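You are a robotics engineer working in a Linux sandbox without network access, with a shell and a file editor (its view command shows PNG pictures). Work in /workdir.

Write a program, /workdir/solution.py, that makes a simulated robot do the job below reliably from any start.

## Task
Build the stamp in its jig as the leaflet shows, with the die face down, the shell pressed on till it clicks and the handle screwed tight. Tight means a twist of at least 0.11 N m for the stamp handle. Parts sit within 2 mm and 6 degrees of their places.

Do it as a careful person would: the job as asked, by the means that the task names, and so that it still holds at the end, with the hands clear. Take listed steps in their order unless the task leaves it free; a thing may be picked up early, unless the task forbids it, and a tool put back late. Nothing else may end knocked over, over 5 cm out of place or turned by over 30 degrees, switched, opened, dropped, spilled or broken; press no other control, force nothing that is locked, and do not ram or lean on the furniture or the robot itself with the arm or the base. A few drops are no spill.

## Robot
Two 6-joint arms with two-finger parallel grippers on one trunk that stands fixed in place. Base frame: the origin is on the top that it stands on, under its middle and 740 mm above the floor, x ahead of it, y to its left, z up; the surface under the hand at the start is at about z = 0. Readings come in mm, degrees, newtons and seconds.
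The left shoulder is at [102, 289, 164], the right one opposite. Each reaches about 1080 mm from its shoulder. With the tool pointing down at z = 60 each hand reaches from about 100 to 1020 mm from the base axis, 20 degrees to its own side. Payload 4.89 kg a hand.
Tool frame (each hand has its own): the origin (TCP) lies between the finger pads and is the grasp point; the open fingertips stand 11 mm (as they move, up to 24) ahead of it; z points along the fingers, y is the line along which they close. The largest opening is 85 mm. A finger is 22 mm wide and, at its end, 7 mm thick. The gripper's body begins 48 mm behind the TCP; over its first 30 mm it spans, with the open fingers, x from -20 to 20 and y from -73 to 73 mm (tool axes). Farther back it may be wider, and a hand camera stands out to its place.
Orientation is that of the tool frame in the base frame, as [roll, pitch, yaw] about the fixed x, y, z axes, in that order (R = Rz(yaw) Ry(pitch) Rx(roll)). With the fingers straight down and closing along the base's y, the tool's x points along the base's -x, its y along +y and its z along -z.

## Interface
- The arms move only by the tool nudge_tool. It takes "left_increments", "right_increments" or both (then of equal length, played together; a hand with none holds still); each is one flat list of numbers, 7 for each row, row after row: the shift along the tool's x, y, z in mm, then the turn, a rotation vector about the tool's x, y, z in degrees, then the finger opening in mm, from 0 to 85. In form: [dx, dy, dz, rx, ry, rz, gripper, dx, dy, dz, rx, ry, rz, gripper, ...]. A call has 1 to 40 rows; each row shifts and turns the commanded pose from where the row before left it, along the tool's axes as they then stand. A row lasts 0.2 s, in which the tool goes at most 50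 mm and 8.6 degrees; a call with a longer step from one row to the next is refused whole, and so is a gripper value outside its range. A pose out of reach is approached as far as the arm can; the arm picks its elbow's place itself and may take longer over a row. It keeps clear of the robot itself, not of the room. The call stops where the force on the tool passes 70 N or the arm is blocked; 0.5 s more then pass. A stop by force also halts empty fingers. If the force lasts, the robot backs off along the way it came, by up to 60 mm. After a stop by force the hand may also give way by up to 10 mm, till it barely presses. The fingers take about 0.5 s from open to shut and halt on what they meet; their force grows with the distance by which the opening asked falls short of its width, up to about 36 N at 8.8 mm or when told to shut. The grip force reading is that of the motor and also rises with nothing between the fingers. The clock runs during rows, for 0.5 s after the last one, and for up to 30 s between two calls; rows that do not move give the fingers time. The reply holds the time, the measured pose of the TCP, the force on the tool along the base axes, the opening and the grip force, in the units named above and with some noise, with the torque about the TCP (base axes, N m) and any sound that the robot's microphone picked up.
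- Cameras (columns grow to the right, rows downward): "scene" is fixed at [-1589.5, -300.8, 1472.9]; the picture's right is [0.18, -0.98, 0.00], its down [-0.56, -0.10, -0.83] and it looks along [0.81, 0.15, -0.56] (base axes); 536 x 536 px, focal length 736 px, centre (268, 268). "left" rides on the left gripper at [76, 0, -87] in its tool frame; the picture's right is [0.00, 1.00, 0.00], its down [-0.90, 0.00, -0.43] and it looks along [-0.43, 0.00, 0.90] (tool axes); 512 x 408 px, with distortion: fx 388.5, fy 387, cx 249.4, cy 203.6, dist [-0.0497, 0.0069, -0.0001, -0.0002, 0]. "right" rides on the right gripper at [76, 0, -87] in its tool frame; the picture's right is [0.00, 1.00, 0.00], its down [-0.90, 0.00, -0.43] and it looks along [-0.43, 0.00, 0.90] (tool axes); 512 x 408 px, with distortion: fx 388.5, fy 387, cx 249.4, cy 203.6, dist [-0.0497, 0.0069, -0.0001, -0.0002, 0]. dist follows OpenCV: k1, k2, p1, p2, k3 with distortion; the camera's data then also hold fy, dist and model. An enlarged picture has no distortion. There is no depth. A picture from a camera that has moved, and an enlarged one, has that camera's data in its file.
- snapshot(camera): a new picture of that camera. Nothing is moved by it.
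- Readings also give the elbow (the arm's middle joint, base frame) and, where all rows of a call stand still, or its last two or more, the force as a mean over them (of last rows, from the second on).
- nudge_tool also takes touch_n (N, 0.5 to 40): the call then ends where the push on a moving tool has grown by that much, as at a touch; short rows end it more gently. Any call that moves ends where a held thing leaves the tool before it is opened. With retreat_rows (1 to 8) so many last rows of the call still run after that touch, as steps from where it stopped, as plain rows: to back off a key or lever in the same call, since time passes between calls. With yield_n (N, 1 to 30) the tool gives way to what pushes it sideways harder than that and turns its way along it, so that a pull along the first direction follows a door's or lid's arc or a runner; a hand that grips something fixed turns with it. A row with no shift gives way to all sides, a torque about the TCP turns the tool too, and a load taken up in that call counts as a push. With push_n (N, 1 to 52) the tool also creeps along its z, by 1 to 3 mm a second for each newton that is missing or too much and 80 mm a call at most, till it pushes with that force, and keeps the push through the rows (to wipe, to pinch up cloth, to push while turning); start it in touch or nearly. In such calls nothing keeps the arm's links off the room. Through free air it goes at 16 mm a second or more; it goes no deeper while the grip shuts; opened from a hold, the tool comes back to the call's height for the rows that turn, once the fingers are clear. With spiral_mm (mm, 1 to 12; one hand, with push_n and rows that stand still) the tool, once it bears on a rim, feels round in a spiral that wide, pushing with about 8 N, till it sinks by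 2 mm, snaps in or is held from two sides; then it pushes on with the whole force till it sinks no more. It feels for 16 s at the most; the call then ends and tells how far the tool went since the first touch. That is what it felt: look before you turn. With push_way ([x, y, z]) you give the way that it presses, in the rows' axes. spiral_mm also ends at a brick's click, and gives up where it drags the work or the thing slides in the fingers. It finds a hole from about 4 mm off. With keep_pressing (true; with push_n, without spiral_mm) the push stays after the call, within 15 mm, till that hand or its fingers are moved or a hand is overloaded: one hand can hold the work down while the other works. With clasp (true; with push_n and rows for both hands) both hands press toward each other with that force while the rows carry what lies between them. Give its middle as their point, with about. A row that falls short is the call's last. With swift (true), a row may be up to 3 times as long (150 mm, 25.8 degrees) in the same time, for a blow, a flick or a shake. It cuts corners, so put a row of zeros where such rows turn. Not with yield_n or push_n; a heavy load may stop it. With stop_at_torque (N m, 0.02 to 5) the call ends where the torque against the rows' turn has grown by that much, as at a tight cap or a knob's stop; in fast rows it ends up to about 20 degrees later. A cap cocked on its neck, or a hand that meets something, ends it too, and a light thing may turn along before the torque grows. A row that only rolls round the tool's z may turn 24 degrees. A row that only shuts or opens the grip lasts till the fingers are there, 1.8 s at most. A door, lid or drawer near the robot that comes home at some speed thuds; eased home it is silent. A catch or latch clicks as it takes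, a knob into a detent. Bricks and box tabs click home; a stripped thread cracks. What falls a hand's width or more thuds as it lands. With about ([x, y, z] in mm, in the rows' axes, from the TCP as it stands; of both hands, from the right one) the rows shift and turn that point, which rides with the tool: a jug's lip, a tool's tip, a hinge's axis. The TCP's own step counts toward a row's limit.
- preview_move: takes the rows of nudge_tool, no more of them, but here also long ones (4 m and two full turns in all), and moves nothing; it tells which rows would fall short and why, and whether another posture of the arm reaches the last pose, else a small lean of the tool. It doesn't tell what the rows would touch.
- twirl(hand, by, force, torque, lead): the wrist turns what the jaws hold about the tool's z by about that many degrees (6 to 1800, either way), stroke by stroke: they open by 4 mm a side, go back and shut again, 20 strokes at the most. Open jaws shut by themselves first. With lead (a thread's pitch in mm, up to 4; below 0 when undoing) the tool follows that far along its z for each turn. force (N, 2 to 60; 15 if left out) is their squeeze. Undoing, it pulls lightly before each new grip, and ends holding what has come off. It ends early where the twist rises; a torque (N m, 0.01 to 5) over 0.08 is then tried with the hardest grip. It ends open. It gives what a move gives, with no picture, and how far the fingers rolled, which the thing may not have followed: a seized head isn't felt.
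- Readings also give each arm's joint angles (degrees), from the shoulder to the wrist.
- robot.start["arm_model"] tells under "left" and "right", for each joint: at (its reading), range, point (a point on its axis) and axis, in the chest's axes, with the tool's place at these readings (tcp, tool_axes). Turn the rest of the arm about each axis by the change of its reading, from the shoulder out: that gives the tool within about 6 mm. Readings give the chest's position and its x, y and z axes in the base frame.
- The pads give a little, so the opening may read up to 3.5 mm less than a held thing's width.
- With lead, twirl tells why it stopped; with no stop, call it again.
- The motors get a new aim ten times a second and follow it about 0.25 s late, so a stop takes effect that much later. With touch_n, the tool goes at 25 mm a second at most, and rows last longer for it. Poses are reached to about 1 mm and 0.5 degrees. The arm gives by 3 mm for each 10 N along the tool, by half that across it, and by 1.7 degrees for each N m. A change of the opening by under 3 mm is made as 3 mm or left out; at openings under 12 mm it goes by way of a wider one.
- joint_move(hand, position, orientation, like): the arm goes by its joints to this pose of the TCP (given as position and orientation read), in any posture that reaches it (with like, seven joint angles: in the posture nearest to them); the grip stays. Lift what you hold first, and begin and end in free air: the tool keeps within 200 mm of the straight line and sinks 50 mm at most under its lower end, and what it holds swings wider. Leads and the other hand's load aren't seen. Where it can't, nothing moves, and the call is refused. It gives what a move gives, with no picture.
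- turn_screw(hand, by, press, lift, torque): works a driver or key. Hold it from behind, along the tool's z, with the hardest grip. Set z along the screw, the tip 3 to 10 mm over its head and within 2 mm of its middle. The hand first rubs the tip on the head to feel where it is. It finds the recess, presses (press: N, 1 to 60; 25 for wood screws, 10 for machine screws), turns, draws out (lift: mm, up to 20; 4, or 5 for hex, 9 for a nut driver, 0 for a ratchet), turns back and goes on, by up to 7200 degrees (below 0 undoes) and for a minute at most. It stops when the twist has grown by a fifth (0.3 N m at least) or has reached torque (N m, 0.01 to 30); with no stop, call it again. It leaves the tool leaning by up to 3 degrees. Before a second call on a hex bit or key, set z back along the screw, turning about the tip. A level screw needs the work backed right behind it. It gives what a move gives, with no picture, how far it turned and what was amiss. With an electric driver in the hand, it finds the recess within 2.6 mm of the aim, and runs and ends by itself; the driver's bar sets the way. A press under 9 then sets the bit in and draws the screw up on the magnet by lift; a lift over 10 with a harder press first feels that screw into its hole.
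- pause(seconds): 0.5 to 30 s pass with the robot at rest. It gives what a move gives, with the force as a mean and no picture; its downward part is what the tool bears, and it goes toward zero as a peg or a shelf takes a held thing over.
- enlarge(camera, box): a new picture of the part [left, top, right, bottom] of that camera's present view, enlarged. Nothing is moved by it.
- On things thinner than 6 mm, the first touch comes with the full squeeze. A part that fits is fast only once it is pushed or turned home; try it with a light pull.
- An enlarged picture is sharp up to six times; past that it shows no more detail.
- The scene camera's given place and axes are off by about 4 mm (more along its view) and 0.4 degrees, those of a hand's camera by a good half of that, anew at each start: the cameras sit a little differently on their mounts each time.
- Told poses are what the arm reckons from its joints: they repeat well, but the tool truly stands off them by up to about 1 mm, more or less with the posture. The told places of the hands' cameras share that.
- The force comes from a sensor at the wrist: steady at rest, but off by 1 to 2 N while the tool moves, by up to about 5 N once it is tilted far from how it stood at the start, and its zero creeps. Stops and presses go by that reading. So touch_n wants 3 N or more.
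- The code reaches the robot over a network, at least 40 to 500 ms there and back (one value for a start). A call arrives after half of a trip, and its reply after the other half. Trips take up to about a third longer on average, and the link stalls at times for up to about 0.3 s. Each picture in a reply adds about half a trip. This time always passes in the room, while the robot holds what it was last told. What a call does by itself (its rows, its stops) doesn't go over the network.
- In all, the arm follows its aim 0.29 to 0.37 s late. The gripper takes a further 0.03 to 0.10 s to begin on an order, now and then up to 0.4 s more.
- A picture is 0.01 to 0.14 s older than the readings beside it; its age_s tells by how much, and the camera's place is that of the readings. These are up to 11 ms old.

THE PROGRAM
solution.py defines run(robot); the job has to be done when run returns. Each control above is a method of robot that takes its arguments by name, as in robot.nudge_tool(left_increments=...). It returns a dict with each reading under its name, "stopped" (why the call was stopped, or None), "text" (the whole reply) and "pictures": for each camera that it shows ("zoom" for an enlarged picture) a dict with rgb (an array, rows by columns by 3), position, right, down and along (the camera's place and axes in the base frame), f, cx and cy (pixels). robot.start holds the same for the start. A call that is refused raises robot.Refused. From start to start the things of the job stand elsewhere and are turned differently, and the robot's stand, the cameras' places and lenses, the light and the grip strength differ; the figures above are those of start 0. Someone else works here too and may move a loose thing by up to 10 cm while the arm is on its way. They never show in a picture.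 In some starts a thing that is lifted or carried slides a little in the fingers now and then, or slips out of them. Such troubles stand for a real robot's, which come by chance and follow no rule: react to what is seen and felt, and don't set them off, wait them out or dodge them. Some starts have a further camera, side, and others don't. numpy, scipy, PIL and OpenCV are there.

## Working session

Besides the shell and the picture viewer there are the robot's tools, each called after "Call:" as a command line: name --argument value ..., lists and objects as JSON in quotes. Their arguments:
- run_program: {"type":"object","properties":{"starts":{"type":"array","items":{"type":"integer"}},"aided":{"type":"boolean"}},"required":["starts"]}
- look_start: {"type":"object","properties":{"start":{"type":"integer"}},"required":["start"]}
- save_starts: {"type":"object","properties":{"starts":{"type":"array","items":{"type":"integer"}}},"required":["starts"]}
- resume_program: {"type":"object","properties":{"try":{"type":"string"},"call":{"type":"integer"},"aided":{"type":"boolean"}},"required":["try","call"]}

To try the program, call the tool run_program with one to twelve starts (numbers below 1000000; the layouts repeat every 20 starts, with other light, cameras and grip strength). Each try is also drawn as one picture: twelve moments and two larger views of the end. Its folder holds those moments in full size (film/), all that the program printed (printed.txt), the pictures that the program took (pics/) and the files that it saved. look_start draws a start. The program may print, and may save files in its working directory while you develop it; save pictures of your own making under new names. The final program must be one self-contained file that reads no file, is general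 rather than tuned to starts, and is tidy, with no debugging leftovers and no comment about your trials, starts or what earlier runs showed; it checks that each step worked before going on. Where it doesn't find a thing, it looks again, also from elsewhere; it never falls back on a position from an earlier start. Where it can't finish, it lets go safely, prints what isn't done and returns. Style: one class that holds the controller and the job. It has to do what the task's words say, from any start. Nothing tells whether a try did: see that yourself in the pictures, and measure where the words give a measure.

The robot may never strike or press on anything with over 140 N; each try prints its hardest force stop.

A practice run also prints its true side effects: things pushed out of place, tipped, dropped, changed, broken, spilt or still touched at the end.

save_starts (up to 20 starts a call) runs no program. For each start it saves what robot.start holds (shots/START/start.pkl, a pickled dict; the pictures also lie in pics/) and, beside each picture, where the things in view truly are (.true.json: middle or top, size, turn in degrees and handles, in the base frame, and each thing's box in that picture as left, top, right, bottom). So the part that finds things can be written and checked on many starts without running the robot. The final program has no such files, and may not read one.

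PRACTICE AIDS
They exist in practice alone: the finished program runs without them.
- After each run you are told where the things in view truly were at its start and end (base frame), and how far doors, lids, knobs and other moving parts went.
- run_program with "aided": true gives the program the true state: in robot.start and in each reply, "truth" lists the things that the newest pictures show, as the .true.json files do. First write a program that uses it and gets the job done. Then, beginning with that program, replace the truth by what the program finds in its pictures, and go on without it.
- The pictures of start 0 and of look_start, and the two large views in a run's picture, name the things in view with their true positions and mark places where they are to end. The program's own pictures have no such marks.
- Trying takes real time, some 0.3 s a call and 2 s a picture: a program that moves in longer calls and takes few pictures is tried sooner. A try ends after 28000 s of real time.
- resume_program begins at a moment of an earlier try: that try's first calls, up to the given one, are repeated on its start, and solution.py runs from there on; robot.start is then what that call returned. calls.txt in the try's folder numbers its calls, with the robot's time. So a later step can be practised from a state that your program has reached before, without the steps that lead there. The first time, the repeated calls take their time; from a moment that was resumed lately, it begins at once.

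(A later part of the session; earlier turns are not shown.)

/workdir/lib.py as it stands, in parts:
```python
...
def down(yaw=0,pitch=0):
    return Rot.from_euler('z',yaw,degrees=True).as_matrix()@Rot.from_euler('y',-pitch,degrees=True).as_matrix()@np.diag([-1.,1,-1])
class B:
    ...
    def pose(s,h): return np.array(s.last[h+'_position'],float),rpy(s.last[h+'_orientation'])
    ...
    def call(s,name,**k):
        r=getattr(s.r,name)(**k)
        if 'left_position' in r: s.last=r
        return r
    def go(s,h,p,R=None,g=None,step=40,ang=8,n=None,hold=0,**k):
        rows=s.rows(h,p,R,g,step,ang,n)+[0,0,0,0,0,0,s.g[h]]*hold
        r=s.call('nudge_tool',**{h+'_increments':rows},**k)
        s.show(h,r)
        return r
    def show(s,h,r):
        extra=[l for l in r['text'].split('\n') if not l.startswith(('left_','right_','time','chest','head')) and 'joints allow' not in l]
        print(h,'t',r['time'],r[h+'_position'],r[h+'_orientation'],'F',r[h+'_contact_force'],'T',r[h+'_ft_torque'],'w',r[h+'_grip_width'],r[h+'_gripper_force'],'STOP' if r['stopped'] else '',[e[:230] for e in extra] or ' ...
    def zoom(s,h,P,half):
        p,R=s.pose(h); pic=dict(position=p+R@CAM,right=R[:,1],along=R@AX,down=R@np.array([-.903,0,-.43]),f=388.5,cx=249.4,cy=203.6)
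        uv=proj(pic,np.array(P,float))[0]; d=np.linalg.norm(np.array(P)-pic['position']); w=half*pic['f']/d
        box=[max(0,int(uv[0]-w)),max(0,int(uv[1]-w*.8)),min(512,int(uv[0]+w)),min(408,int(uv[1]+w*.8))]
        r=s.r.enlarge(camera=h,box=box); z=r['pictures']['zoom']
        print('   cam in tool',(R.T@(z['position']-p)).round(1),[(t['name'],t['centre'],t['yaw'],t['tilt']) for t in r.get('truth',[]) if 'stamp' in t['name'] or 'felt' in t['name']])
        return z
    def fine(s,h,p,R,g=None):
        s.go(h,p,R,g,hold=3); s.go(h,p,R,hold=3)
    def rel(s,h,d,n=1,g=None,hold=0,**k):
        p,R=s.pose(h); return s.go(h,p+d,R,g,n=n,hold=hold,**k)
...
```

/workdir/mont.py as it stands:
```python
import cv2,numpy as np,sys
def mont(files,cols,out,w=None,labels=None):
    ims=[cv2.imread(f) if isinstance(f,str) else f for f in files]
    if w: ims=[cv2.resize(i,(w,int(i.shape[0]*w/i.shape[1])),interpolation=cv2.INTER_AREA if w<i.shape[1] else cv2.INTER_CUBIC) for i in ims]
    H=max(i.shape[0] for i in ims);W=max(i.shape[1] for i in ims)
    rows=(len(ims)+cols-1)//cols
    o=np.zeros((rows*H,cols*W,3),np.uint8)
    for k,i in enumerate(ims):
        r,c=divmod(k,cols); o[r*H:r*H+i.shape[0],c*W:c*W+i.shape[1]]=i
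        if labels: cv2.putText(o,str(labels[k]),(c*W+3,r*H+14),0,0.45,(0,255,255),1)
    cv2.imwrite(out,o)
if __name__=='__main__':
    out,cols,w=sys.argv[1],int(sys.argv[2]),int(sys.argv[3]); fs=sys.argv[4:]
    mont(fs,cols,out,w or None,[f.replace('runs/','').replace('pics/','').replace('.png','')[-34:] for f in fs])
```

```bash
cd /workdir; sed -e 's/\[.stopped in row.*//' -e "s/, ('stamp handle.*//" -e 's/ T \[[^]]*\]//' -e 's/^right t //' runs/007_start0/printed.txt | sed -n '9,68p' | cut -c1-230; python3 mont.py pics/a.png 4 400 runs/007_start0/pics/*zoom.png
```

```text
16.2 [290.4, 48.6, 54.7] [-179.6, -0.3, -180.0] F [0.7, 0.0, 0.6] w 44.0 0.1  
   cam in tool [ 75.2  -0.5 -87.2] [('stamp frame', [413.0, -22.0, 8.0], -40.0, 0), ('stamp die', [400.0, 161.0, 5.0], -108.0, 0), ('ink felt', [212.0, 164.0, 5.0], -149.0, 0), ('stamp shell', [213.0, -141.0, 14.0], -159.0, 0)
19.0 [290.0, 48.6, 37.7] [179.8, 0.1, 180.0] F [0.3, 0.7, 0.2] w 44.0 0.1  
20.5 [290.0, 48.5, 37.6] [179.8, 0.1, 180.0] F [1.0, 0.4, 0.0] w 61.9 0.1  
21.7 [291.0, 48.4, 74.7] [-179.7, 0.2, 180.0] F [1.6, 0.3, 0.3] w 61.9 0.1  
   cam in tool [ 75.4  -0.2 -87.1] [('stamp frame', [413.0, -22.0, 8.0], -40.0, 0), ('stamp die', [400.0, 161.0, 5.0], -108.0, 0), ('ink felt', [212.0, 164.0, 5.0], -149.0, 0), ('stamp shell', [213.0, -141.0, 14.0], -159.0, 0)
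23.7 [399.6, 160.2, 89.8] [-180.0, -0.3, 162.2] F [1.0, 0.1, 0.1] w 65.2 0.0  
25.4 [400.7, 160.3, 25.6] [179.8, 0.1, 161.7] F [0.4, 0.9, -0.2] w 65.2 0.0  
27.0 [399.8, 159.9, 25.6] [-179.9, -0.3, 162.2] F [0.3, 1.3, 0.1] w 47.9 31.0  
28.3 [400.3, 159.5, 79.7] [-179.8, 0.4, 162.2] F [1.1, 0.4, -0.7] w 47.9 31.5  
29.9 [289.6, 49.2, 79.2] [179.7, 0.1, 179.6] F [1.2, 0.5, -0.3] w 47.9 31.9  
31.4 [291.3, 49.1, 52.1] [-179.7, -0.3, 180.0] F [0.4, 0.1, -0.3] w 47.9 31.0  
33.0 [290.2, 47.7, 52.0] [179.7, 0.1, -180.0] F [1.2, -0.5, 0.6] w 47.9 30.4  
   cam in tool [ 75.   -0.3 -87.2] [('stamp frame', [413.0, -22.0, 8.0], -40.0, 0), ('stamp die', [289.0, 49.0, 32.0], -90.0, 0), ('ink felt', [212.0, 164.0, 5.0], -149.0, 0), ('stamp shell', [213.0, -141.0, 14.0], -159.0, 0)
35.9 [290.2, 48.7, 37.6] [-179.8, 0.2, 180.0] F [1.0, -0.1, 1.2] w 47.9 31.4 STOP 
37.5 [290.2, 48.7, 37.8] [179.8, -0.4, 180.0] F [1.1, 0.4, -0.2] w 56.0 0.0  
38.6 [289.9, 49.1, 74.6] [-179.8, 0.2, -180.0] F [1.0, -0.1, -0.8] w 56.0 0.0  
   cam in tool [ 75.   -0.3 -87.4] [('stamp frame', [413.0, -22.0, 8.0], -40.0, 0), ('stamp die', [289.0, 49.0, 17.0], -90.0, 0), ('ink felt', [212.0, 164.0, 5.0], -149.0, 0), ('stamp shell', [213.0, -141.0, 14.0], -159.0, 0)
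43.0 [213.2, 163.0, 90.5] [180.0, -0.1, -58.8] F [1.1, 0.2, 0.3] w 64.1 0.0  
44.7 [212.5, 163.4, 25.9] [180.0, 0.0, -58.8] F [0.9, 1.3, 0.2] w 64.1 0.0  
46.3 [212.8, 163.1, 27.0] [179.9, 0.0, -59.3] F [0.1, 0.1, 5.2] w 44.0 18.9  
47.6 [212.1, 162.2, 78.4] [-179.8, 0.1, -58.8] F [1.0, -0.1, 0.2] w 44.0 19.4  
51.6 [290.5, 48.8, 79.6] [179.9, -0.1, 180.0] F [1.5, 0.9, 0.9] w 44.0 19.4  
53.1 [290.6, 48.6, 61.7] [179.9, -0.1, -179.9] F [1.3, 0.9, 0.2] w 44.0 19.2  
54.7 [290.6, 48.6, 61.7] [179.9, -0.1, -179.9] F [1.5, 0.9, 0.2] w 44.0 19.2  
   cam in tool [ 75.1  -0.5 -86.9] [('stamp frame', [413.0, -22.0, 8.0], -40.0, 0), ('stamp die', [289.0, 49.0, 17.0], -90.0, 0), ('ink felt', [291.0, 49.0, 39.0], 90.0, 0), ('stamp shell', [213.0, -141.0, 14.0], -159.0, 0)
57.3 [290.4, 48.8, 48.8] [-179.6, 0.0, 179.6] F [1.1, 0.9, 1.5] w 44.0 18.9 STOP 
58.9 [290.3, 48.6, 48.8] [179.8, 0.4, -179.9] F [1.5, 0.5, 0.9] w 56.3 0.1  
60.0 [290.6, 48.2, 74.8] [179.9, -0.1, -179.9] F [1.1, 0.6, -0.5] w 56.3 0.1  
   cam in tool [ 75.2  -0.4 -86.8] [('stamp frame', [413.0, -22.0, 8.0], -40.0, 0), ('stamp die', [289.0, 49.0, 17.0], -90.0, 0), ('ink felt', [290.0, 49.0, 26.0], 89.0, 0), ('stamp shell', [213.0, -141.0, 14.0], -159.0, 0)
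64.0 [213.4, -141.4, 90.6] [-180.0, 0.1, -69.0] F [1.8, 0.4, -0.4] w 76.4 0.0  
65.8 [213.5, -143.2, 23.7] [179.9, 0.1, -69.0] F [1.2, 0.5, 0.8] w 76.4 0.1  
67.3 [213.3, -141.9, 24.0] [179.9, -0.4, -69.0] F [1.0, -0.2, 0.9] w 59.6 30.1  
68.7 [212.8, -142.2, 79.6] [-179.9, 0.1, -69.1] F [1.0, 0.7, -0.5] w 59.6 30.5  
72.2 [291.0, 49.0, 79.9] [180.0, 0.0, -179.7] F [0.7, 0.0, 0.1] w 59.6 30.7  
73.8 [290.6, 48.7, 57.1] [180.0, 0.0, 179.9] F [1.0, 0.7, 0.1] w 59.6 30.1  
75.3 [290.7, 48.4, 56.0] [180.0, 0.0, 179.9] F [1.7, 0.4, 0.0] w 59.6 30.6  
   cam in tool [ 75.2  -0.2 -87.2] [('stamp frame', [413.0, -22.0, 8.0], -40.0, 0), ('stamp die', [289.0, 49.0, 17.0], -90.0, 0), ('ink felt', [290.0, 49.0, 26.0], 89.0, 0), ('stamp shell', [291.0, 49.0, 46.0], 90.0, 0)
78.1 [290.3, 48.6, 41.3] [-179.9, 0.0, 179.9] F [0.4, 0.3, 2.3] w 59.6 30.0  
79.7 [290.4, 48.5, 40.2] [-179.9, 0.0, 179.9] F [0.8, 0.0, 0.2] w 68.9 0.1  
80.8 [290.6, 48.5, 74.7] [-179.9, 0.0, 179.9] F [1.1, 0.7, -0.9] w 68.9 0.0  
   cam in tool [ 75.5  -0.6 -87.1] [('stamp frame', [413.0, -22.0, 8.0], -40.0, 0), ('stamp die', [289.0, 49.0, 17.0], -90.0, 0), ('ink felt', [290.0, 49.0, 26.0], 89.0, 0), ('stamp shell', [290.0, 49.0, 31.0], 90.0, 0)
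82.4 [290.2, 49.4, 75.3] [179.6, -0.1, -179.6] F [0.8, -0.1, 0.0] w 29.7 0.0  
85.3 [290.6, 48.8, 57.2] [-179.9, 0.1, 179.9] F [1.1, -0.1, 3.8] w 29.7 0.3  
86.9 [290.5, 48.7, 57.0] [179.9, 0.2, 179.9] F [1.9, 1.9, 6.3] w 30.0 0.2  
88.5 [290.8, 49.0, 56.6] [179.9, 0.2, 179.9] F [1.1, 1.6, 11.4] w 30.0 1.4  
90.0 [290.7, 49.1, 56.3] [179.9, 0.2, 179.9] F [0.1, 0.5, 16.5] w 30.5 1.5  
91.6 [290.5, 49.1, 56.2] [179.9, 0.2, 179.9] F [-0.9, -0.6, 21.3] w 30.5 2.2  
93.1 [290.5, 49.4, 56.1] [179.9, 0.2, 179.8] F [-1.3, -1.0, 24.1] w 30.5 3.2  
94.7 [290.4, 49.4, 55.9] [179.9, 0.2, 179.8] F [-2.6, -0.7, 29.4] w 30.8 4.0  
96.0 [290.5, 47.3, 72.5] [-179.9, 0.0, 179.8] F [1.4, -0.3, -0.6] w 50.1 0.1  
   cam in tool [ 75.3  -0.7 -86.9] [('stamp frame', [413.0, -22.0, 8.0], -40.0, 0), ('stamp die', [289.0, 50.0, 17.0], -90.0, 0), ('ink felt', [290.0, 50.0, 26.0], 89.0, 0), ('stamp shell', [290.0, 50.0, 31.0], 90.0, 0)
98.2 [149.6, 77.9, 90.7] [-179.8, 0.1, -168.0] F [1.3, 0.2, -0.6] w 50.1 0.1  
100.2 [150.0, 78.8, 29.7] [179.9, 0.0, -168.0] F [0.5, 0.2, 0.4] w 50.1 0.0  
101.7 [150.0, 78.8, 29.8] [179.9, 0.0, -168.0] F [0.7, 0.3, 0.9] w 30.0 30.1  
102.9 [149.7, 79.2, 90.8] [-179.9, -0.4, -168.0] F [1.3, 0.4, -0.7] w 29.7 28.8  
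105.6 [330.2, -90.1, 89.5] [-179.9, 0.0, -89.8] F [0.9, 0.4, -0.5] w 29.1 29.3  
107.0 [330.6, -89.5, 36.5] [-179.9, 0.0, -89.9] F [0.9, 0.2, 0.2] w 29.1 29.5  
   cam in tool [ 76.4  -0.7 -87.2] [('stamp frame', [413.0, -22.0, 8.0], -40.0, 0), ('stamp die', [289.0, 50.0, 17.0], -90.0, 0), ('ink felt', [290.0, 50.0, 26.0], 89.0, 0), ('stamp shell', [290.0, 50.0, 31.0], 90.0, 0)
108.6 [330.6, -89.6, 32.8] [-179.9, 0.0, -89.9] F [1.0, 0.2, 0.8] w 29.1 28.7 STOP 
```

View /workdir/pics/a.png

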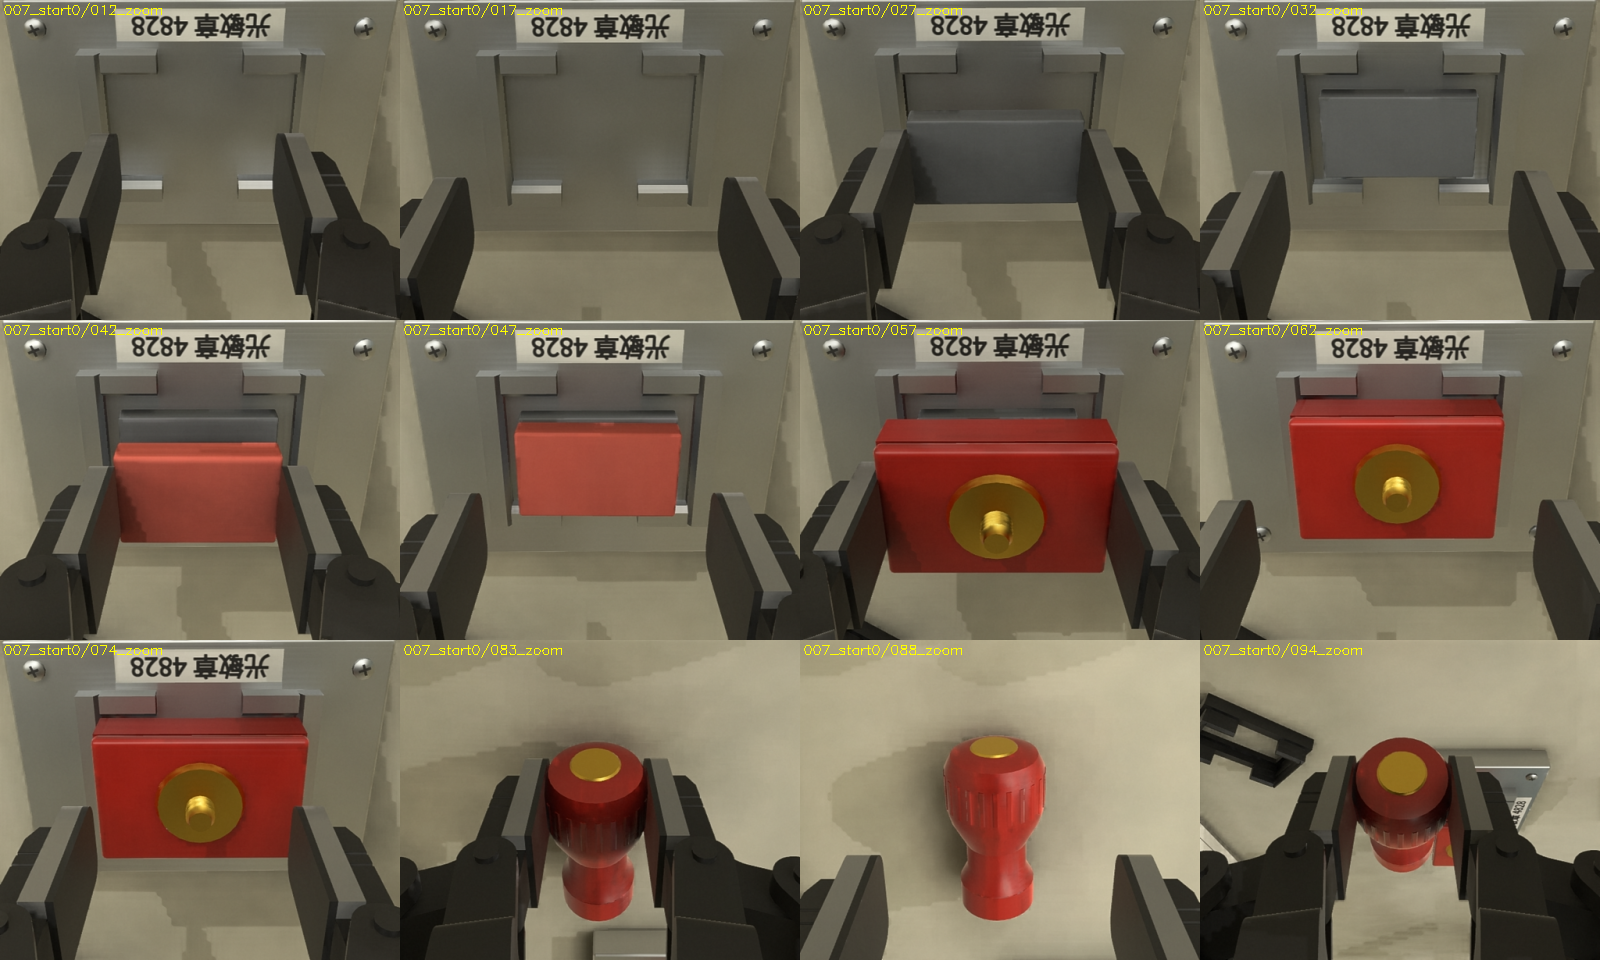

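```bash
cd /workdir; head -8 runs/007_start0/printed.txt | cut -c1-150; cat > solution.py <<'E'
import sys; sys.path.insert(0,'/workdir')
from lib import *
def run(robot):
    b=B(robot); h='right'
    b.go('left',[450,520,400],down(0,0))
    b.go(h,[400,-50,330],down(0,0))
    J=np.array([290.5,48.7,0])
    def move(name,P,yaw,w,tip,ztip,zplace,ry=0,f=6,sq=10):
        R=down(yaw)
        b.go(h,[P[0],P[1],90],R,g=w+16,hold=1)
        t=[t for t in robot.snapshot(camera=h)['truth'] if name in t['name']][0]
        if np.linalg.norm(np.array(t['centre'][:2])-P)>5:
            print('MOVED',t); P=np.array(t['centre'][:2])+[.2,-1.2]; R=down(t['yaw']%180-90); b.go(h,[P[0],P[1],90],R,hold=1)
        b.go(h,[P[0],P[1],ztip+tip],R,step=20,hold=1)
        b.go(h,[P[0],P[1],ztip+tip],R,g=w-sq,hold=3)
        b.go(h,[P[0],P[1],80],R,step=20)
        R=down(ry)
        b.go(h,J+[0,0,80],R)
        b.fine(h,J+[0,0,ztip+tip+zplace+14],R)
        b.zoom(h,J+[0,0,25],60)
        b.go(h,J+[0,0,ztip+tip+zplace-3],R,step=2,touch_n=f)
        b.go(h,b.pose(h)[0],R,g=w+8,hold=3)
        b.go(h,J+[0,0,75],R,hold=1)
        b.zoom(h,J+[0,0,25],60)
    move('frame',[397.0,36.8],57.8,54,19.8,8.5,12)
    move('die',[400.2,159.8],-18,48,21,4.5,12)
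    move('felt',[212.6,163],121,48,21,4.5,22,sq=4)
    move('shell',[213.4,-142.2],111,60,18.6,5,19,f=6)
    b.go(h,J+[0,0,75],down(0),g=30,hold=2)
    b.go(h,J+[0,0,55],down(0),step=2,touch_n=4)
    for i in range(8): b.rel(h,[0,0,-2],n=2,hold=2)
    b.go(h,J+[0,0,85],down(0),g=50,hold=2)
    b.zoom(h,J+[0,0,25],60)
    H=np.array([164.5,81.8,0]); a=np.array([np.cos(np.radians(192)),np.sin(np.radians(192)),0]); K=H+a*15
    b.go(h,K+[0,0,90],down(12),g=50,hold=2)
    b.go(h,K+[0,0,30],down(12),step=20,hold=2)
    b.go(h,K+[0,0,30],down(12),g=20,hold=3)
    b.go(h,K+[0,0,90],down(12))
    S=np.array([330,-90,0.])
    b.go(h,S+[0,0,90],down(90)); b.go(h,S+[0,0,36],down(90),step=20)
    b.go(h,S+[0,0,28],down(90),step=2,touch_n=3)
    b.rel(h,[0,0,0],g=50,hold=3)
    b.go(h,S+[0,0,90],down(90),hold=5); b.zoom(h,S+[0,0,15],60)
    R=down(90,-25); G=S+[0,2,15]-R[:,2]*16
    b.go(h,G-R[:,2]*50,R); b.go(h,G,R,step=15,hold=2); b.go(h,G,R,g=20,hold=3)
    b.go(h,G+[0,0,60],R,step=20); b.zoom(h,S+[0,0,75],60)
E
sed -i 's/R=down(90,-25); G/R=down(90,25); G/' solution.py; cat >> solution.py <<'E'
    b.go(h,G+[0,0,80],down(0,0)); b.go(h,G+[0,0,80],down(-90,0))
    R=down(-90,-60); 
    print(R[:,2],R[:,0])
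E
```

```text
left t 1.8 [449.5, 520.4, 400.1] [-179.9, 0.2, 180.0] F [0.8, -0.3, -0.2] T [0.05, 0.12, 0.01] w 85.1 0.1  
right t 3.5 [399.4, -49.5, 329.7] [-179.8, 0.2, -180.0] F [0.8, -0.1, 0.0] T [0.02, 0.11, -0.01] w 85.1 0.1  
right t 6.1 [396.8, 37.6, 90.6] [179.7, 0.2, -122.0] F [1.1, -0.2, 0.3] T [0.03, 0.13, -0.01] w 70.0 0.0  
right t 7.8 [397.2, 36.6, 27.9] [-180.0, -0.4, -122.6] F [1.0, -0.3, -0.3] T [0.03, 0.12, 0.01] w 70.0 0.1  
right t 9.4 [397.1, 36.6, 28.0] [-180.0, 0.3, -122.1] F [1.2, 0.0, 0.4] T [-0.01, 0.17, 0.0] w 44.0 0.1  
right t 10.8 [396.5, 37.4, 80.4] [-180.0, 0.4, -122.1] F [0.5, 0.1, -0.3] T [-0.02, 0.05, -0.01] w 44.0 0.1  
right t 13.1 [290.7, 48.7, 79.9] [-179.6, -0.2, 179.9] F [1.7, 0.0, 0.2] T [-0.01, 0.23, 0.0] w 44.0 0.0  
right t 14.7 [290.3, 48.5, 54.7] [179.8, 0.1, 180.0] F [0.6, 0.1, 1.1] T [-0.03, 0.07, 0.01] w 44.0 0.0  
```

Call:
run_program --starts '[0]' --aided true

```text
start 0: the program ran to its end; ended at 131 s after 83 calls; force stops 0; side effects: fs handle is still touched; picture: runs/008_start0/film.png
truly, at the start (base frame, mm): stamp frame middle [397.0, 38.0, 8.0], turned -32.0 degrees; stamp die middle [400.0, 161.0, 5.0], turned -108.0 degrees; ink felt middle [212.0, 164.0, 5.0], turned -149.0 degrees; stamp shell middle [213.0, -141.0, 14.0], turned -159.0 degrees; stamp handle middle [164.0, 83.0, 14.0], turned 84.0 degrees; leaflet middle [571.0, 75.0, 133.0], turned -87.0 degrees; pack of photo paper middle [612.0, 607.0, 39.0], turned -93.0 degrees; pack of photo paper middle [610.0, 610.0, 13.0], turned -86.0 degrees
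truly, at the end (base frame, mm): ink felt middle [224.0, 147.0, 5.0], turned -166.0 degrees; stamp shell middle [291.0, 51.0, 33.0], turned 90.0 degrees; stamp handle middle [330.0, -106.0, 86.0], turned -69.0 degrees; leaflet middle [571.0, 75.0, 133.0], turned -87.0 degrees; pack of photo paper middle [612.0, 607.0, 39.0], turned -93.0 degrees; pack of photo paper middle [610.0, 610.0, 13.0], turned -86.0 degrees
[164.0, 83.0, 14.0], 84.0, 85)]
right t 101.6 [150.1, 78.8, 91.0] [-179.9, -0.3, -168.0] F [1.0, 0.1, 0.3] T [-0.04, 0.12, -0.01] w 50.4 0.1  
right t 103.5 [150.0, 78.7, 29.2] [179.8, 0.1, -168.0] F [0.6, 0.5, 0.2] T [-0.08, 0.07, 0.0] w 50.4 0.0  
right t 105.7 [148.9, 78.8, 30.0] [-179.7, 0.1, -168.0] F [0.9, -0.2, -0.4] T [0.02, 0.12, 0.0] w 30.0 35.1  
right t 106.8 [149.9, 78.5, 90.4] [180.0, -0.2, -168.0] F [1.1, 0.2, 0.2] T [-0.03, 0.15, -0.01] w 30.0 35.2  
right t 109.6 [331.3, -89.9, 89.8] [-180.0, 0.1, -90.0] F [0.3, 0.7, -0.7] T [-0.11, 0.03, 0.0] w 30.0 35.7  
right t 111.0 [329.2, -90.0, 36.3] [-180.0, 0.1, -90.1] F [0.8, 0.3, 0.0] T [-0.06, 0.11, -0.01] w 30.0 35.7  
right t 112.8 [330.4, -89.7, 29.6] [-180.0, 0.1, -90.1] F [1.4, 0.3, 1.1] T [-0.01, 0.15, 0.01] w 30.0 35.6 STOP ["stopped in row 5 (right hand): the force on the tool changed by as much as was asked; the commanded pose now lies on the row's line, as far along as the tool got"]
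right t 115.0 [330.4, -89.7, 29.6] [-180.0, 0.1, -90.1] F [1.4, -0.1, 0.6] T [0.02, 0.18, 0.02] w 50.1 0.1  
right t 117.1 [330.1, -89.5, 90.1] [180.0, -0.1, -89.7] F [0.9, 0.6, 0.0] T [-0.09, 0.13, -0.01] w 50.1 0.0  
   cam in tool [ 76.6  -0.7 -87. ] [('stamp frame', [291.0, 51.0, 20.0], -90.0, 0), ('stamp die', [290.0, 51.0, 17.0], -90.0, 0), ('ink felt', [224.0, 147.0, 5.0], -166.0, 0), ('stamp shell', [291.0, 51.0, 33.0], 90.0, 0), ('stamp handle', [330.0, -74.0, 14.0], 162.0, 85)]
right t 118.9 [330.1, -116.7, 75.2] [-179.9, 24.9, -90.0] F [2.2, 0.6, 1.2] T [-0.16, 0.29, 0.11] w 50.1 0.0  
right t 120.8 [329.6, -94.4, 29.0] [180.0, 24.9, -90.0] F [2.2, 0.6, 1.3] T [-0.17, 0.28, 0.12] w 50.1 0.0  
right t 122.4 [330.5, -95.2, 29.3] [180.0, 24.9, -90.0] F [1.7, 0.6, 0.8] T [-0.13, 0.2, 0.08] w 29.7 30.1  
right t 124.1 [329.4, -94.9, 89.3] [179.9, 25.1, -90.1] F [2.4, 0.8, 1.3] T [-0.17, 0.32, 0.12] w 29.7 29.7  
   cam in tool [ 76.3  -0.5 -86.9] [('stamp frame', [291.0, 51.0, 20.0], -90.0, 0), ('stamp die', [290.0, 51.0, 17.0], -90.0, 0), ('ink felt', [224.0, 147.0, 5.0], -166.0, 0), ('stamp shell', [291.0, 51.0, 33.0], 90.0, 0), ('stamp handle', [329.0, -74.0, 74.0], 166.0, 87)]
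right t 127.4 [330.8, -94.8, 109.9] [-179.9, 0.0, -179.7] F [1.3, 0.3, -0.4] T [-0.05, 0.16, -0.01] w 29.7 29.3  
right t 130.6 [329.5, -95.3, 109.8] [179.8, -0.2, 89.9] F [1.3, 0.6, -0.9] T [-0.1, 0.15, 0.0] w 29.7 30.1  
[-1.92296269e-16  8.66025404e-01 -5.00000000e-01] [-1.11022302e-16  5.00000000e-01  8.66025404e-01]
```

```bash
cd /workdir; cat > pr.sh <<'E'
sed -e "s/stopped in row \([0-9]*\) (right hand): the force on the tool changed[^\"]*/T\1/" -e 's/ T \[[^]]*\]//' -e 's/^right t //' -e "s/cam in tool \[[^]]*\]//" -e "s/'stamp //g" -e 's/\.0\([],]\)/\1/g' $1/printed.txt
E
sh pr.sh runs/008_start0 | grep -v "^[0-9].*w [0-9.]* [0-9.]*  $" | cut -c1-250; sh pr.sh runs/008_start0 | sed -n '50,64p' | cut -c1-200; tail -8 runs/008_start0/calls.txt
```

```text
left t 1.8 [449.5, 520.5, 400.2] [-179.9, 0.2, 180] F [0.9, 0, -0.2] w 85.1 0.1  
    [(frame', [290, 49, 34], -90, 0), (die', [400, 161, 5], -108, 0), ('ink felt', [212, 164, 5], -149, 0), (shell', [213, -141, 14], -159, 0), (handle', [164, 83, 14], 84, 85)]
19.4 [290.3, 49.2, 40.6] [179.7, 0.1, 179.8] F [0.9, 0.3, 1.2] w 54.0 32.0 STOP ["T9"]
    [(frame', [290, 50, 20], -90, 0), (die', [400, 161, 5], -108, 0), ('ink felt', [212, 164, 5], -149, 0), (shell', [213, -141, 14], -159, 0), (handle', [164, 83, 14], 84, 85)]
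    [(frame', [290, 50, 20], -90, 0), (die', [290, 49, 31], -90, 0), ('ink felt', [212, 164, 5], -149, 0), (shell', [213, -141, 14], -159, 0), (handle', [164, 83, 14], 84, 85)]
35.2 [291.1, 49.3, 48.9] [-180, -0.1, 179.9] F [0.8, 0.3, 1.5] w 47.9 32.3 STOP ["T4"]
    [(frame', [290, 50, 20], -90, 0), (die', [290, 49, 17], -91, 0), ('ink felt', [212, 164, 5], -149, 0), (shell', [213, -141, 14], -159, 0), (handle', [164, 83, 14], 84, 85)]
48.8 [236.6, 128.3, 79.2] [179.7, 0.2, -95.6] F [1.1, 1.2, 0.1] w 44.0 0.0 STOP ['stopped in row 5 (right hand): the held thing left the tool; the commanded pose is now the measured one']
    [(frame', [290, 50, 20], -90, 0), (die', [290, 49, 17], -91, 0), ('ink felt', [224, 147, 5], -166, 0), (shell', [213, -141, 14], -159, 0), (handle', [164, 83, 14], 84, 85)]
56.5 [290.5, 48.9, 49.3] [-180, 0.1, 179.8] F [1.6, 0.5, 1.2] w 44.0 0.0 STOP ["T9"]
    [(frame', [290, 50, 20], -90, 0), (die', [290, 50, 17], -91, 0), ('ink felt', [224, 147, 5], -166, 0), (shell', [213, -141, 14], -159, 0), (handle', [164, 83, 14], 84, 85)]
    [(frame', [290, 50, 20], -90, 0), (die', [290, 50, 17], -91, 0), ('ink felt', [224, 147, 5], -166, 0), (shell', [291, 49, 46], 90, 0), (handle', [164, 83, 14], 84, 85)]
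77.8 [290.3, 48.7, 44.2] [-179.9, -0.1, 179.9] F [1, 0.6, 1.4] w 59.6 30.7 STOP ["T9"]
    [(frame', [290, 49, 20], -90, 0), (die', [290, 49, 17], -90, 0), ('ink felt', [224, 147, 5], -166, 0), (shell', [290, 49, 34], 90, 0), (handle', [164, 83, 14], 84, 85)]
84.6 [290.7, 48.9, 60.3] [-179.8, -0.1, 179.9] F [1.4, 0.5, 1.4] w 29.7 0.1 STOP ["T10"]
92.4 [290.7, 49.6, 58.9] [-179.8, 0, -179.6] F [-0.8, -0.8, 20] w 30.5 1.9  ['heard: snap']
    [(frame', [291, 51, 20], -90, 0), (die', [290, 51, 17], -90, 0), ('ink felt', [224, 147, 5], -166, 0), (shell', [291, 51, 33], 90, 0), (handle', [164, 83, 14], 84, 85)]
112.8 [330.4, -89.7, 29.6] [-180, 0.1, -90.1] F [1.4, 0.3, 1.1] w 30.0 35.6 STOP ["T5"]
    [(frame', [291, 51, 20], -90, 0), (die', [290, 51, 17], -90, 0), ('ink felt', [224, 147, 5], -166, 0), (shell', [291, 51, 33], 90, 0), (handle', [330, -74, 14], 162, 85)]
    [(frame', [291, 51, 20], -90, 0), (die', [290, 51, 17], -90, 0), ('ink felt', [224, 147, 5], -166, 0), (shell', [291, 51, 33], 90, 0), (handle', [329, -74, 74], 166, 87)]
[-1.92296269e-16  8.66025404e-01 -5.00000000e-01] [-1.11022302e-16  5.00000000e-01  8.66025404e-01]
    [(frame', [290, 49, 20], -90, 0), (die', [290, 49, 17], -90, 0), ('ink felt', [224, 147, 5], -166, 0), (shell', [290, 49, 34], 90, 0), (handle', [164, 83, 14], 84, 85)]
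82.1 [290.2, 48.6, 74.8] [-179.8, -0.1, 179.9] F [1.3, 0.5, -0.3] w 29.7 0.0  
84.6 [290.7, 48.9, 60.3] [-179.8, -0.1, 179.9] F [1.4, 0.5, 1.4] w 29.7 0.1 STOP ["T10"]
86.2 [290.7, 49, 60.2] [-179.8, -0.1, -179.6] F [0.7, 0.2, 5.5] w 29.7 0.4  
87.7 [290.9, 49.3, 60] [-179.8, -0.1, -179.6] F [0, -0.5, 10.5] w 30.0 0.4  
89.3 [291.1, 49.8, 59.9] [-179.8, 0.1, -179.6] F [1.4, -1, 14.8] w 30.0 1.1  
90.8 [291.1, 49.8, 59.7] [180, 0, -179.6] F [-0.2, 0, 19.8] w 30.5 1.8  
92.4 [290.7, 49.6, 58.9] [-179.8, 0, -179.6] F [-0.8, -0.8, 20] w 30.5 1.9  ['heard: snap']
93.9 [290.9, 49.9, 58.8] [-179.8, -0.1, -179.7] F [-3.5, -1.4, 25] w 30.5 2.4  
95.5 [290.8, 50.1, 58.7] [-179.8, 0, -179.8] F [-2.3, -1.7, 29.8] w 30.8 3.7  
98.0 [290.9, 50, 58.7] [180, 0.1, -179.9] F [-2.6, -1, 30.3] w 29.1 0.0  
99.4 [290.1, 47.3, 70.4] [179.8, 0, -179.9] F [1.3, 0.1, -0.1] w 50.4 0.1  
    [(frame', [291, 51, 20], -90, 0), (die', [290, 51, 17], -90, 0), ('ink felt', [224, 147, 5], -166, 0), (shell', [291, 51, 33], 90, 0), (handle', [164, 83, 14], 84, 85)]
101.6 [150.1, 78.8, 91] [-179.9, -0.3, -168] F [1, 0.1, 0.3] w 50.4 0.1  
103.5 [150, 78.7, 29.2] [179.8, 0.1, -168] F [0.6, 0.5, 0.2] w 50.4 0.0  
76 117.3 s enlarge
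77 118.9 s nudge_tool
78 120.8 s nudge_tool
79 122.4 s nudge_tool
80 124.1 s nudge_tool
81 124.2 s enlarge
82 127.4 s nudge_tool
83 130.6 s nudge_tool
```

```bash
cd /workdir; sh pr.sh runs/008_start0 | sed -n '26,31p' | cut -c1-200; cat > solution.py <<'E'
import sys; sys.path.insert(0,'/workdir')
from lib import *
def run(robot):
    b=B(robot); h='right'; b.g[h]=20
    J=np.array([290.8,49.2,0]); S=np.array([330,-90,0.])
    R=down(-90,-60)
    b.go(h,S+[0,0,100]-R[:,2]*16,R,hold=2)
    b.zoom(h,S+[0,0,85],50)
    b.go(h,S+[0,0,58]-R[:,2]*16,R,step=15,hold=1)
    b.go(h,S+[0,0,34]-R[:,2]*16,R,step=2,touch_n=3)
    b.zoom(h,S+[0,0,30],50)
    b.rel(h,[0,0,0],g=55,hold=3)
    b.rel(h,-R[:,2]*45,n=3,hold=1)
    z=b.zoom(h,S+[0,0,30],50)
    b.go(h,S+[0,0,130],down(-90),hold=1); b.go(h,S+[0,0,120],down(0),hold=1)
    b.zoom(h,S+[0,0,40],50)
    t=[t for t in robot.snapshot(camera=h)['truth'] if 'handle' in t['name']][0]; print(t)
    P=np.array(t['centre'][:2]+[0])+[.2,-1.2,0]
    b.go(h,P+[0,0,90],down(0),hold=1); b.go(h,P+[0,0,58],down(0),step=15,hold=1)
    b.rel(h,[0,0,0],g=20,hold=3)
    b.go(h,P+[0,0,125],down(0),step=20); b.fine(h,J+[0,0,115],down(0))
    b.zoom(h,J+[0,0,65],50)
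    b.go(h,J+[0,0,85],down(0),step=2,touch_n=4)
    b.zoom(h,J+[0,0,60],50)
    for i in range(2): b.rel(h,[0,0,-1.5],n=2,hold=2)
    for i in range(3):
        r=b.call('twirl',hand=h,by=360,force=15,torque=0.16,lead=1.5); b.show(h,r)
        b.zoom(h,J+[0,0,60],50)
E
```

```text
    [(frame', [290, 50, 20], -90, 0), (die', [290, 49, 17], -91, 0), ('ink felt', [212, 164, 5], -149, 0), (shell', [213, -141, 14], -159, 0), (handle', [164, 83, 14], 84, 85)]
42.3 [213.5, 162.9, 89.7] [-179.9, -0.1, -59.4] F [1.4, -0.2, 0.4] w 64.1 0.2  
44.3 [211.8, 163.6, 25.9] [-179.9, 0, -59] F [1.4, 0.3, 0.8] w 64.1 0.1  
45.8 [212.9, 162.7, 26.4] [179.6, 0.1, -59] F [0.6, 0, 1.5] w 45.9 6.3  
47.2 [212.8, 162.8, 79.5] [-179.8, 0, -59] F [0.7, 0.3, -1] w 45.9 5.9  
48.8 [236.6, 128.3, 79.2] [179.7, 0.2, -95.6] F [1.1, 1.2, 0.1] w 44.0 0.0 STOP ['stopped in row 5 (right hand): the held thing left the tool; the commanded pose is now the measured one']
```

Call:
resume_program --try "runs/008_start0" --call 83 --aided true

```text
start 0: the program ran to its end; ended at 251 s after 29 calls; force stops 0; side effects: none; picture: runs/009_start0/film.png
truly, at the start (base frame, mm): stamp frame middle [397.0, 38.0, 8.0], turned -32.0 degrees; stamp die middle [400.0, 161.0, 5.0], turned -108.0 degrees; ink felt middle [212.0, 164.0, 5.0], turned -149.0 degrees; stamp shell middle [213.0, -141.0, 14.0], turned -159.0 degrees; stamp handle middle [164.0, 83.0, 14.0], turned 84.0 degrees; leaflet middle [571.0, 75.0, 133.0], turned -87.0 degrees; pack of photo paper middle [612.0, 607.0, 39.0], turned -93.0 degrees; pack of photo paper middle [610.0, 610.0, 13.0], turned -86.0 degrees
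truly, at the end (base frame, mm): stamp frame middle [290.0, 50.0, 20.0], turned -91.0 degrees; ink felt middle [224.0, 147.0, 5.0], turned -166.0 degrees; stamp shell middle [290.0, 50.0, 33.0], turned 89.0 degrees; stamp handle middle [290.0, 50.0, 67.0], turned -75.0 degrees; leaflet middle [571.0, 75.0, 133.0], turned -87.0 degrees; pack of photo paper middle [612.0, 607.0, 39.0], turned -93.0 degrees; pack of photo paper middle [610.0, 610.0, 13.0], turned -86.0 degrees
 114.8] [179.8, 0.0, 180.0] F [1.2, -0.6, -0.6] T [0.06, 0.15, -0.02] w 29.7 34.6  
right t 157.5 [291.3, 48.9, 115.0] [179.8, 0.0, 180.0] F [1.6, 0.4, -0.6] T [-0.06, 0.22, -0.01] w 29.7 35.7  
   cam in tool [ 75.   -0.6 -87.1] [('stamp frame', [291.0, 51.0, 20.0], -90.0, 0), ('stamp die', [290.0, 51.0, 17.0], -90.0, 0), ('ink felt', [224.0, 147.0, 5.0], -166.0, 0), ('stamp shell', [291.0, 51.0, 33.0], 90.0, 0), ('stamp handle', [291.0, 50.0, 85.0], -78.0, 1)]
right t 160.2 [290.6, 48.6, 101.9] [179.8, 0.1, 180.0] F [1.7, -0.5, 0.7] T [0.04, 0.21, 0.01] w 29.7 35.2 STOP ["stopped in row 9 (right hand): the force on the tool changed by as much as was asked; the commanded pose now lies on the row's line, as far along as the tool got"]
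   cam in tool [ 74.8  -0.4 -87.1] [('stamp frame', [290.0, 50.0, 20.0], -90.0, 0), ('stamp die', [290.0, 50.0, 17.0], -90.0, 0), ('ink felt', [224.0, 147.0, 5.0], -166.0, 0), ('stamp shell', [290.0, 50.0, 33.0], 90.0, 0), ('stamp handle', [290.0, 49.0, 71.0], -78.0, 1)]
right t 162.0 [290.7, 48.7, 101.8] [179.9, 0.1, 180.0] F [1.5, -0.3, 2.6] T [-0.02, 0.21, 0.01] w 29.7 34.8  
right t 163.6 [291.2, 49.3, 101.6] [-179.8, 0.0, 180.0] F [0.0, -1.3, 8.3] T [-0.08, 0.2, -0.01] w 29.7 35.7  
right t 192.7 [291.1, 49.7, 101.0] [-179.4, 0.1, -179.5] F [1.1, -0.3, 0.3] T [0.04, 0.16, 0.0] w 44.0 0.1  ['fingers rolled: 360.0', 'strokes: 4']
   cam in tool [ 74.9  -0.8 -87.2] [('stamp frame', [290.0, 50.0, 20.0], -91.0, 0), ('stamp die', [290.0, 50.0, 17.0], -91.0, 0), ('ink felt', [224.0, 147.0, 5.0], -166.0, 0), ('stamp shell', [290.0, 50.0, 33.0], 89.0, 0), ('stamp handle', [290.0, 50.0, 70.0], -77.0, 0)]
right t 222.1 [291.0, 50.1, 100.2] [-179.3, 0.3, -179.9] F [1.5, 0.5, 0.3] T [-0.09, 0.19, -0.01] w 44.0 0.1  ['fingers rolled: 360.0', 'strokes: 4']
   cam in tool [ 75.3  -0.5 -86.9] [('stamp frame', [290.0, 50.0, 20.0], -91.0, 0), ('stamp die', [290.0, 50.0, 17.0], -91.0, 0), ('ink felt', [224.0, 147.0, 5.0], -166.0, 0), ('stamp shell', [290.0, 50.0, 33.0], 89.0, 0), ('stamp handle', [290.0, 50.0, 69.0], -77.0, 0)]
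right t 251.2 [290.1, 49.7, 100.7] [-179.0, 0.8, 179.8] F [0.7, 0.0, -0.3] T [0.0, 0.07, -0.01] w 44.0 0.1  ['fingers rolled: 360.0', 'strokes: 4']
   cam in tool [ 75.2  -0.4 -87.3] [('stamp frame', [290.0, 50.0, 20.0], -91.0, 0), ('stamp die', [290.0, 50.0, 17.0], -92.0, 0), ('ink felt', [224.0, 147.0, 5.0], -166.0, 0), ('stamp shell', [290.0, 50.0, 33.0], 89.0, 0), ('stamp handle', [290.0, 50.0, 67.0], -75.0, 0)]
```

```bash
cd /workdir; D=$(ls -d runs/* | tail -1); echo $D; sh pr.sh $D | sed "s/\[(frame.*(handle/(handle/" | cut -c1-420; python3 mont.py pics/a.png 5 330 $(ls $D/pics/*zoom.png | tail -9)
```

```text
runs/009_start0
133.3 [329, -103.5, 108.2] [-179.8, -59.9, 89.6] F [3.9, 0.1, 2.1] w 29.1 29.4  
    (handle', [329, -88, 85], -79, 1)]
135.1 [330.4, -103.2, 66.1] [-179.5, -60.2, 89.5] F [4.1, -0.5, 3.2] w 29.1 29.6  
137.8 [330.4, -103.7, 51.5] [179.7, -60.3, 90.7] F [4.1, -0.1, 3.7] w 29.1 29.6 STOP ["T10"]
    (handle', [331, -88, 28], -78, 2)]
139.7 [330.4, -103.7, 51.5] [179.7, -60.3, 90.7] F [3.9, 0, 3.3] w 55.2 0.1  
141.3 [329.6, -142.6, 74.5] [179.6, -59.9, 90.3] F [4, 0.1, 2.3] w 55.2 0.2  
    (handle', [331, -87, 28], -78, 0)]
144.0 [330.4, -89.7, 130] [180, -0.1, 90] F [1, -0.2, 0] w 55.2 0.0  
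147.4 [331.1, -90.5, 120] [-179.7, -0.1, -179.9] F [1.1, 0.2, 0.2] w 55.2 0.2  
    (handle', [331, -87, 28], -78, 0)]
{'name': handle', 'centre': [331, -87, 28], 'size': [30, 30, 56], 'yaw': -78, 'tilt': 0, 'foot_top_z': [0, 56]}
149.0 [330.9, -87.2, 90.2] [179.8, -0.2, -179.9] F [1.3, 0.2, 0] w 55.2 0.1  
150.5 [331.2, -88.9, 58.1] [-179.8, 0.4, -179.9] F [1.2, -0.1, 0.3] w 55.2 0.0  
152.3 [331.2, -88.9, 58.3] [-179.9, 0.4, -179.9] F [0.8, 0.2, 0.7] w 29.7 35.3  
153.8 [331.2, -88.4, 125] [-179.9, 0, -179.9] F [1, 0.1, -0.6] w 29.7 35.7  
156.0 [291.2, 49.8, 114.8] [179.8, 0, 180] F [1.2, -0.6, -0.6] w 29.7 34.6  
157.5 [291.3, 48.9, 115] [179.8, 0, 180] F [1.6, 0.4, -0.6] w 29.7 35.7  
    (handle', [291, 50, 85], -78, 1)]
160.2 [290.6, 48.6, 101.9] [179.8, 0.1, 180] F [1.7, -0.5, 0.7] w 29.7 35.2 STOP ["T9"]
    (handle', [290, 49, 71], -78, 1)]
162.0 [290.7, 48.7, 101.8] [179.9, 0.1, 180] F [1.5, -0.3, 2.6] w 29.7 34.8  
163.6 [291.2, 49.3, 101.6] [-179.8, 0, 180] F [0, -1.3, 8.3] w 29.7 35.7  
192.7 [291.1, 49.7, 101] [-179.4, 0.1, -179.5] F [1.1, -0.3, 0.3] w 44.0 0.1  ['fingers rolled: 360.0', 'strokes: 4']
    (handle', [290, 50, 70], -77, 0)]
222.1 [291, 50.1, 100.2] [-179.3, 0.3, -179.9] F [1.5, 0.5, 0.3] w 44.0 0.1  ['fingers rolled: 360.0', 'strokes: 4']
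    (handle', [290, 50, 69], -77, 0)]
251.2 [290.1, 49.7, 100.7] [-179, 0.8, 179.8] F [0.7, 0, -0.3] w 44.0 0.1  ['fingers rolled: 360.0', 'strokes: 4']
    (handle', [290, 50, 67], -75, 0)]
```

View /workdir/pics/a.png

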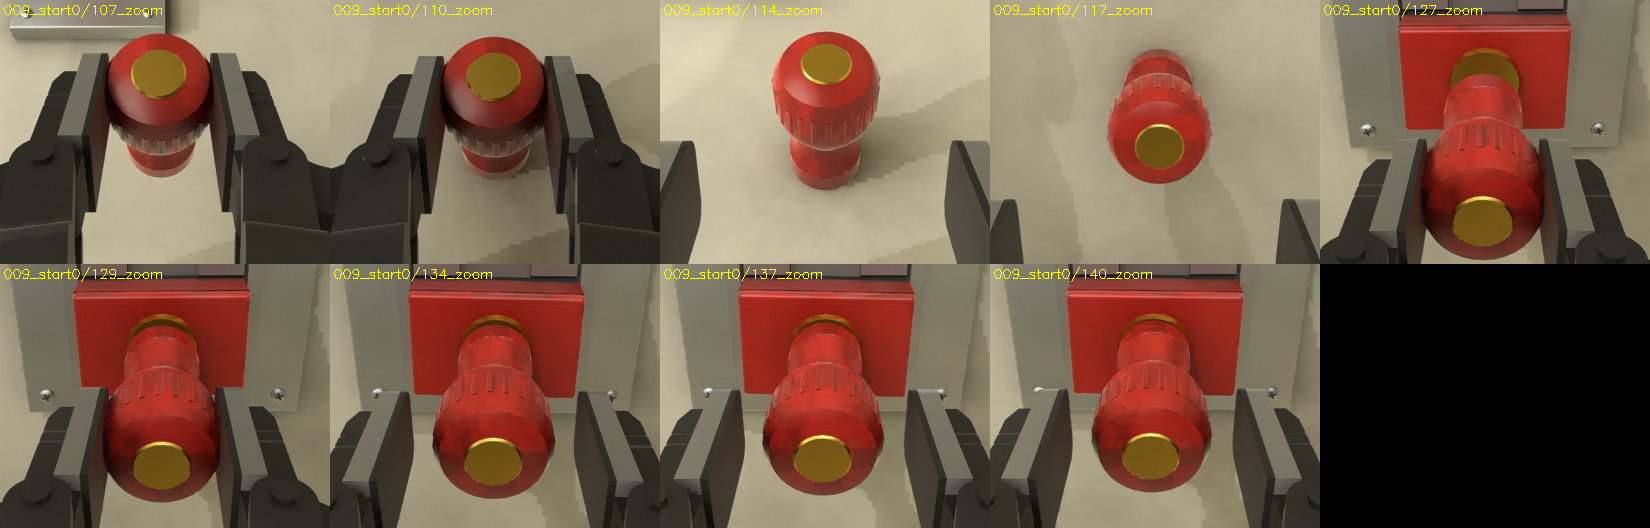

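```bash
cd /workdir; tail -3 runs/009_start0/calls.txt; cat > solution.py <<'E'
import sys; sys.path.insert(0,'/workdir')
from lib import *
def run(robot):
    b=B(robot); h='right'; b.g[h]=44
    J=np.array([290.8,49.2,0])
    for t in (0.16,0.16,0.16,0.22,0.3,0.45,0.7):
        r=b.call('twirl',hand=h,by=360,force=15,torque=t,lead=1.25); print(t); b.show(h,r)
        print([(k,v) for k,v in r.items() if not k.startswith(('left','right','chest','text','truth'))])
    b.zoom(h,J+[0,0,60],50)
E
```

```text
110 222.3 s enlarge
111 251.2 s twirl
112 251.3 s enlarge
```

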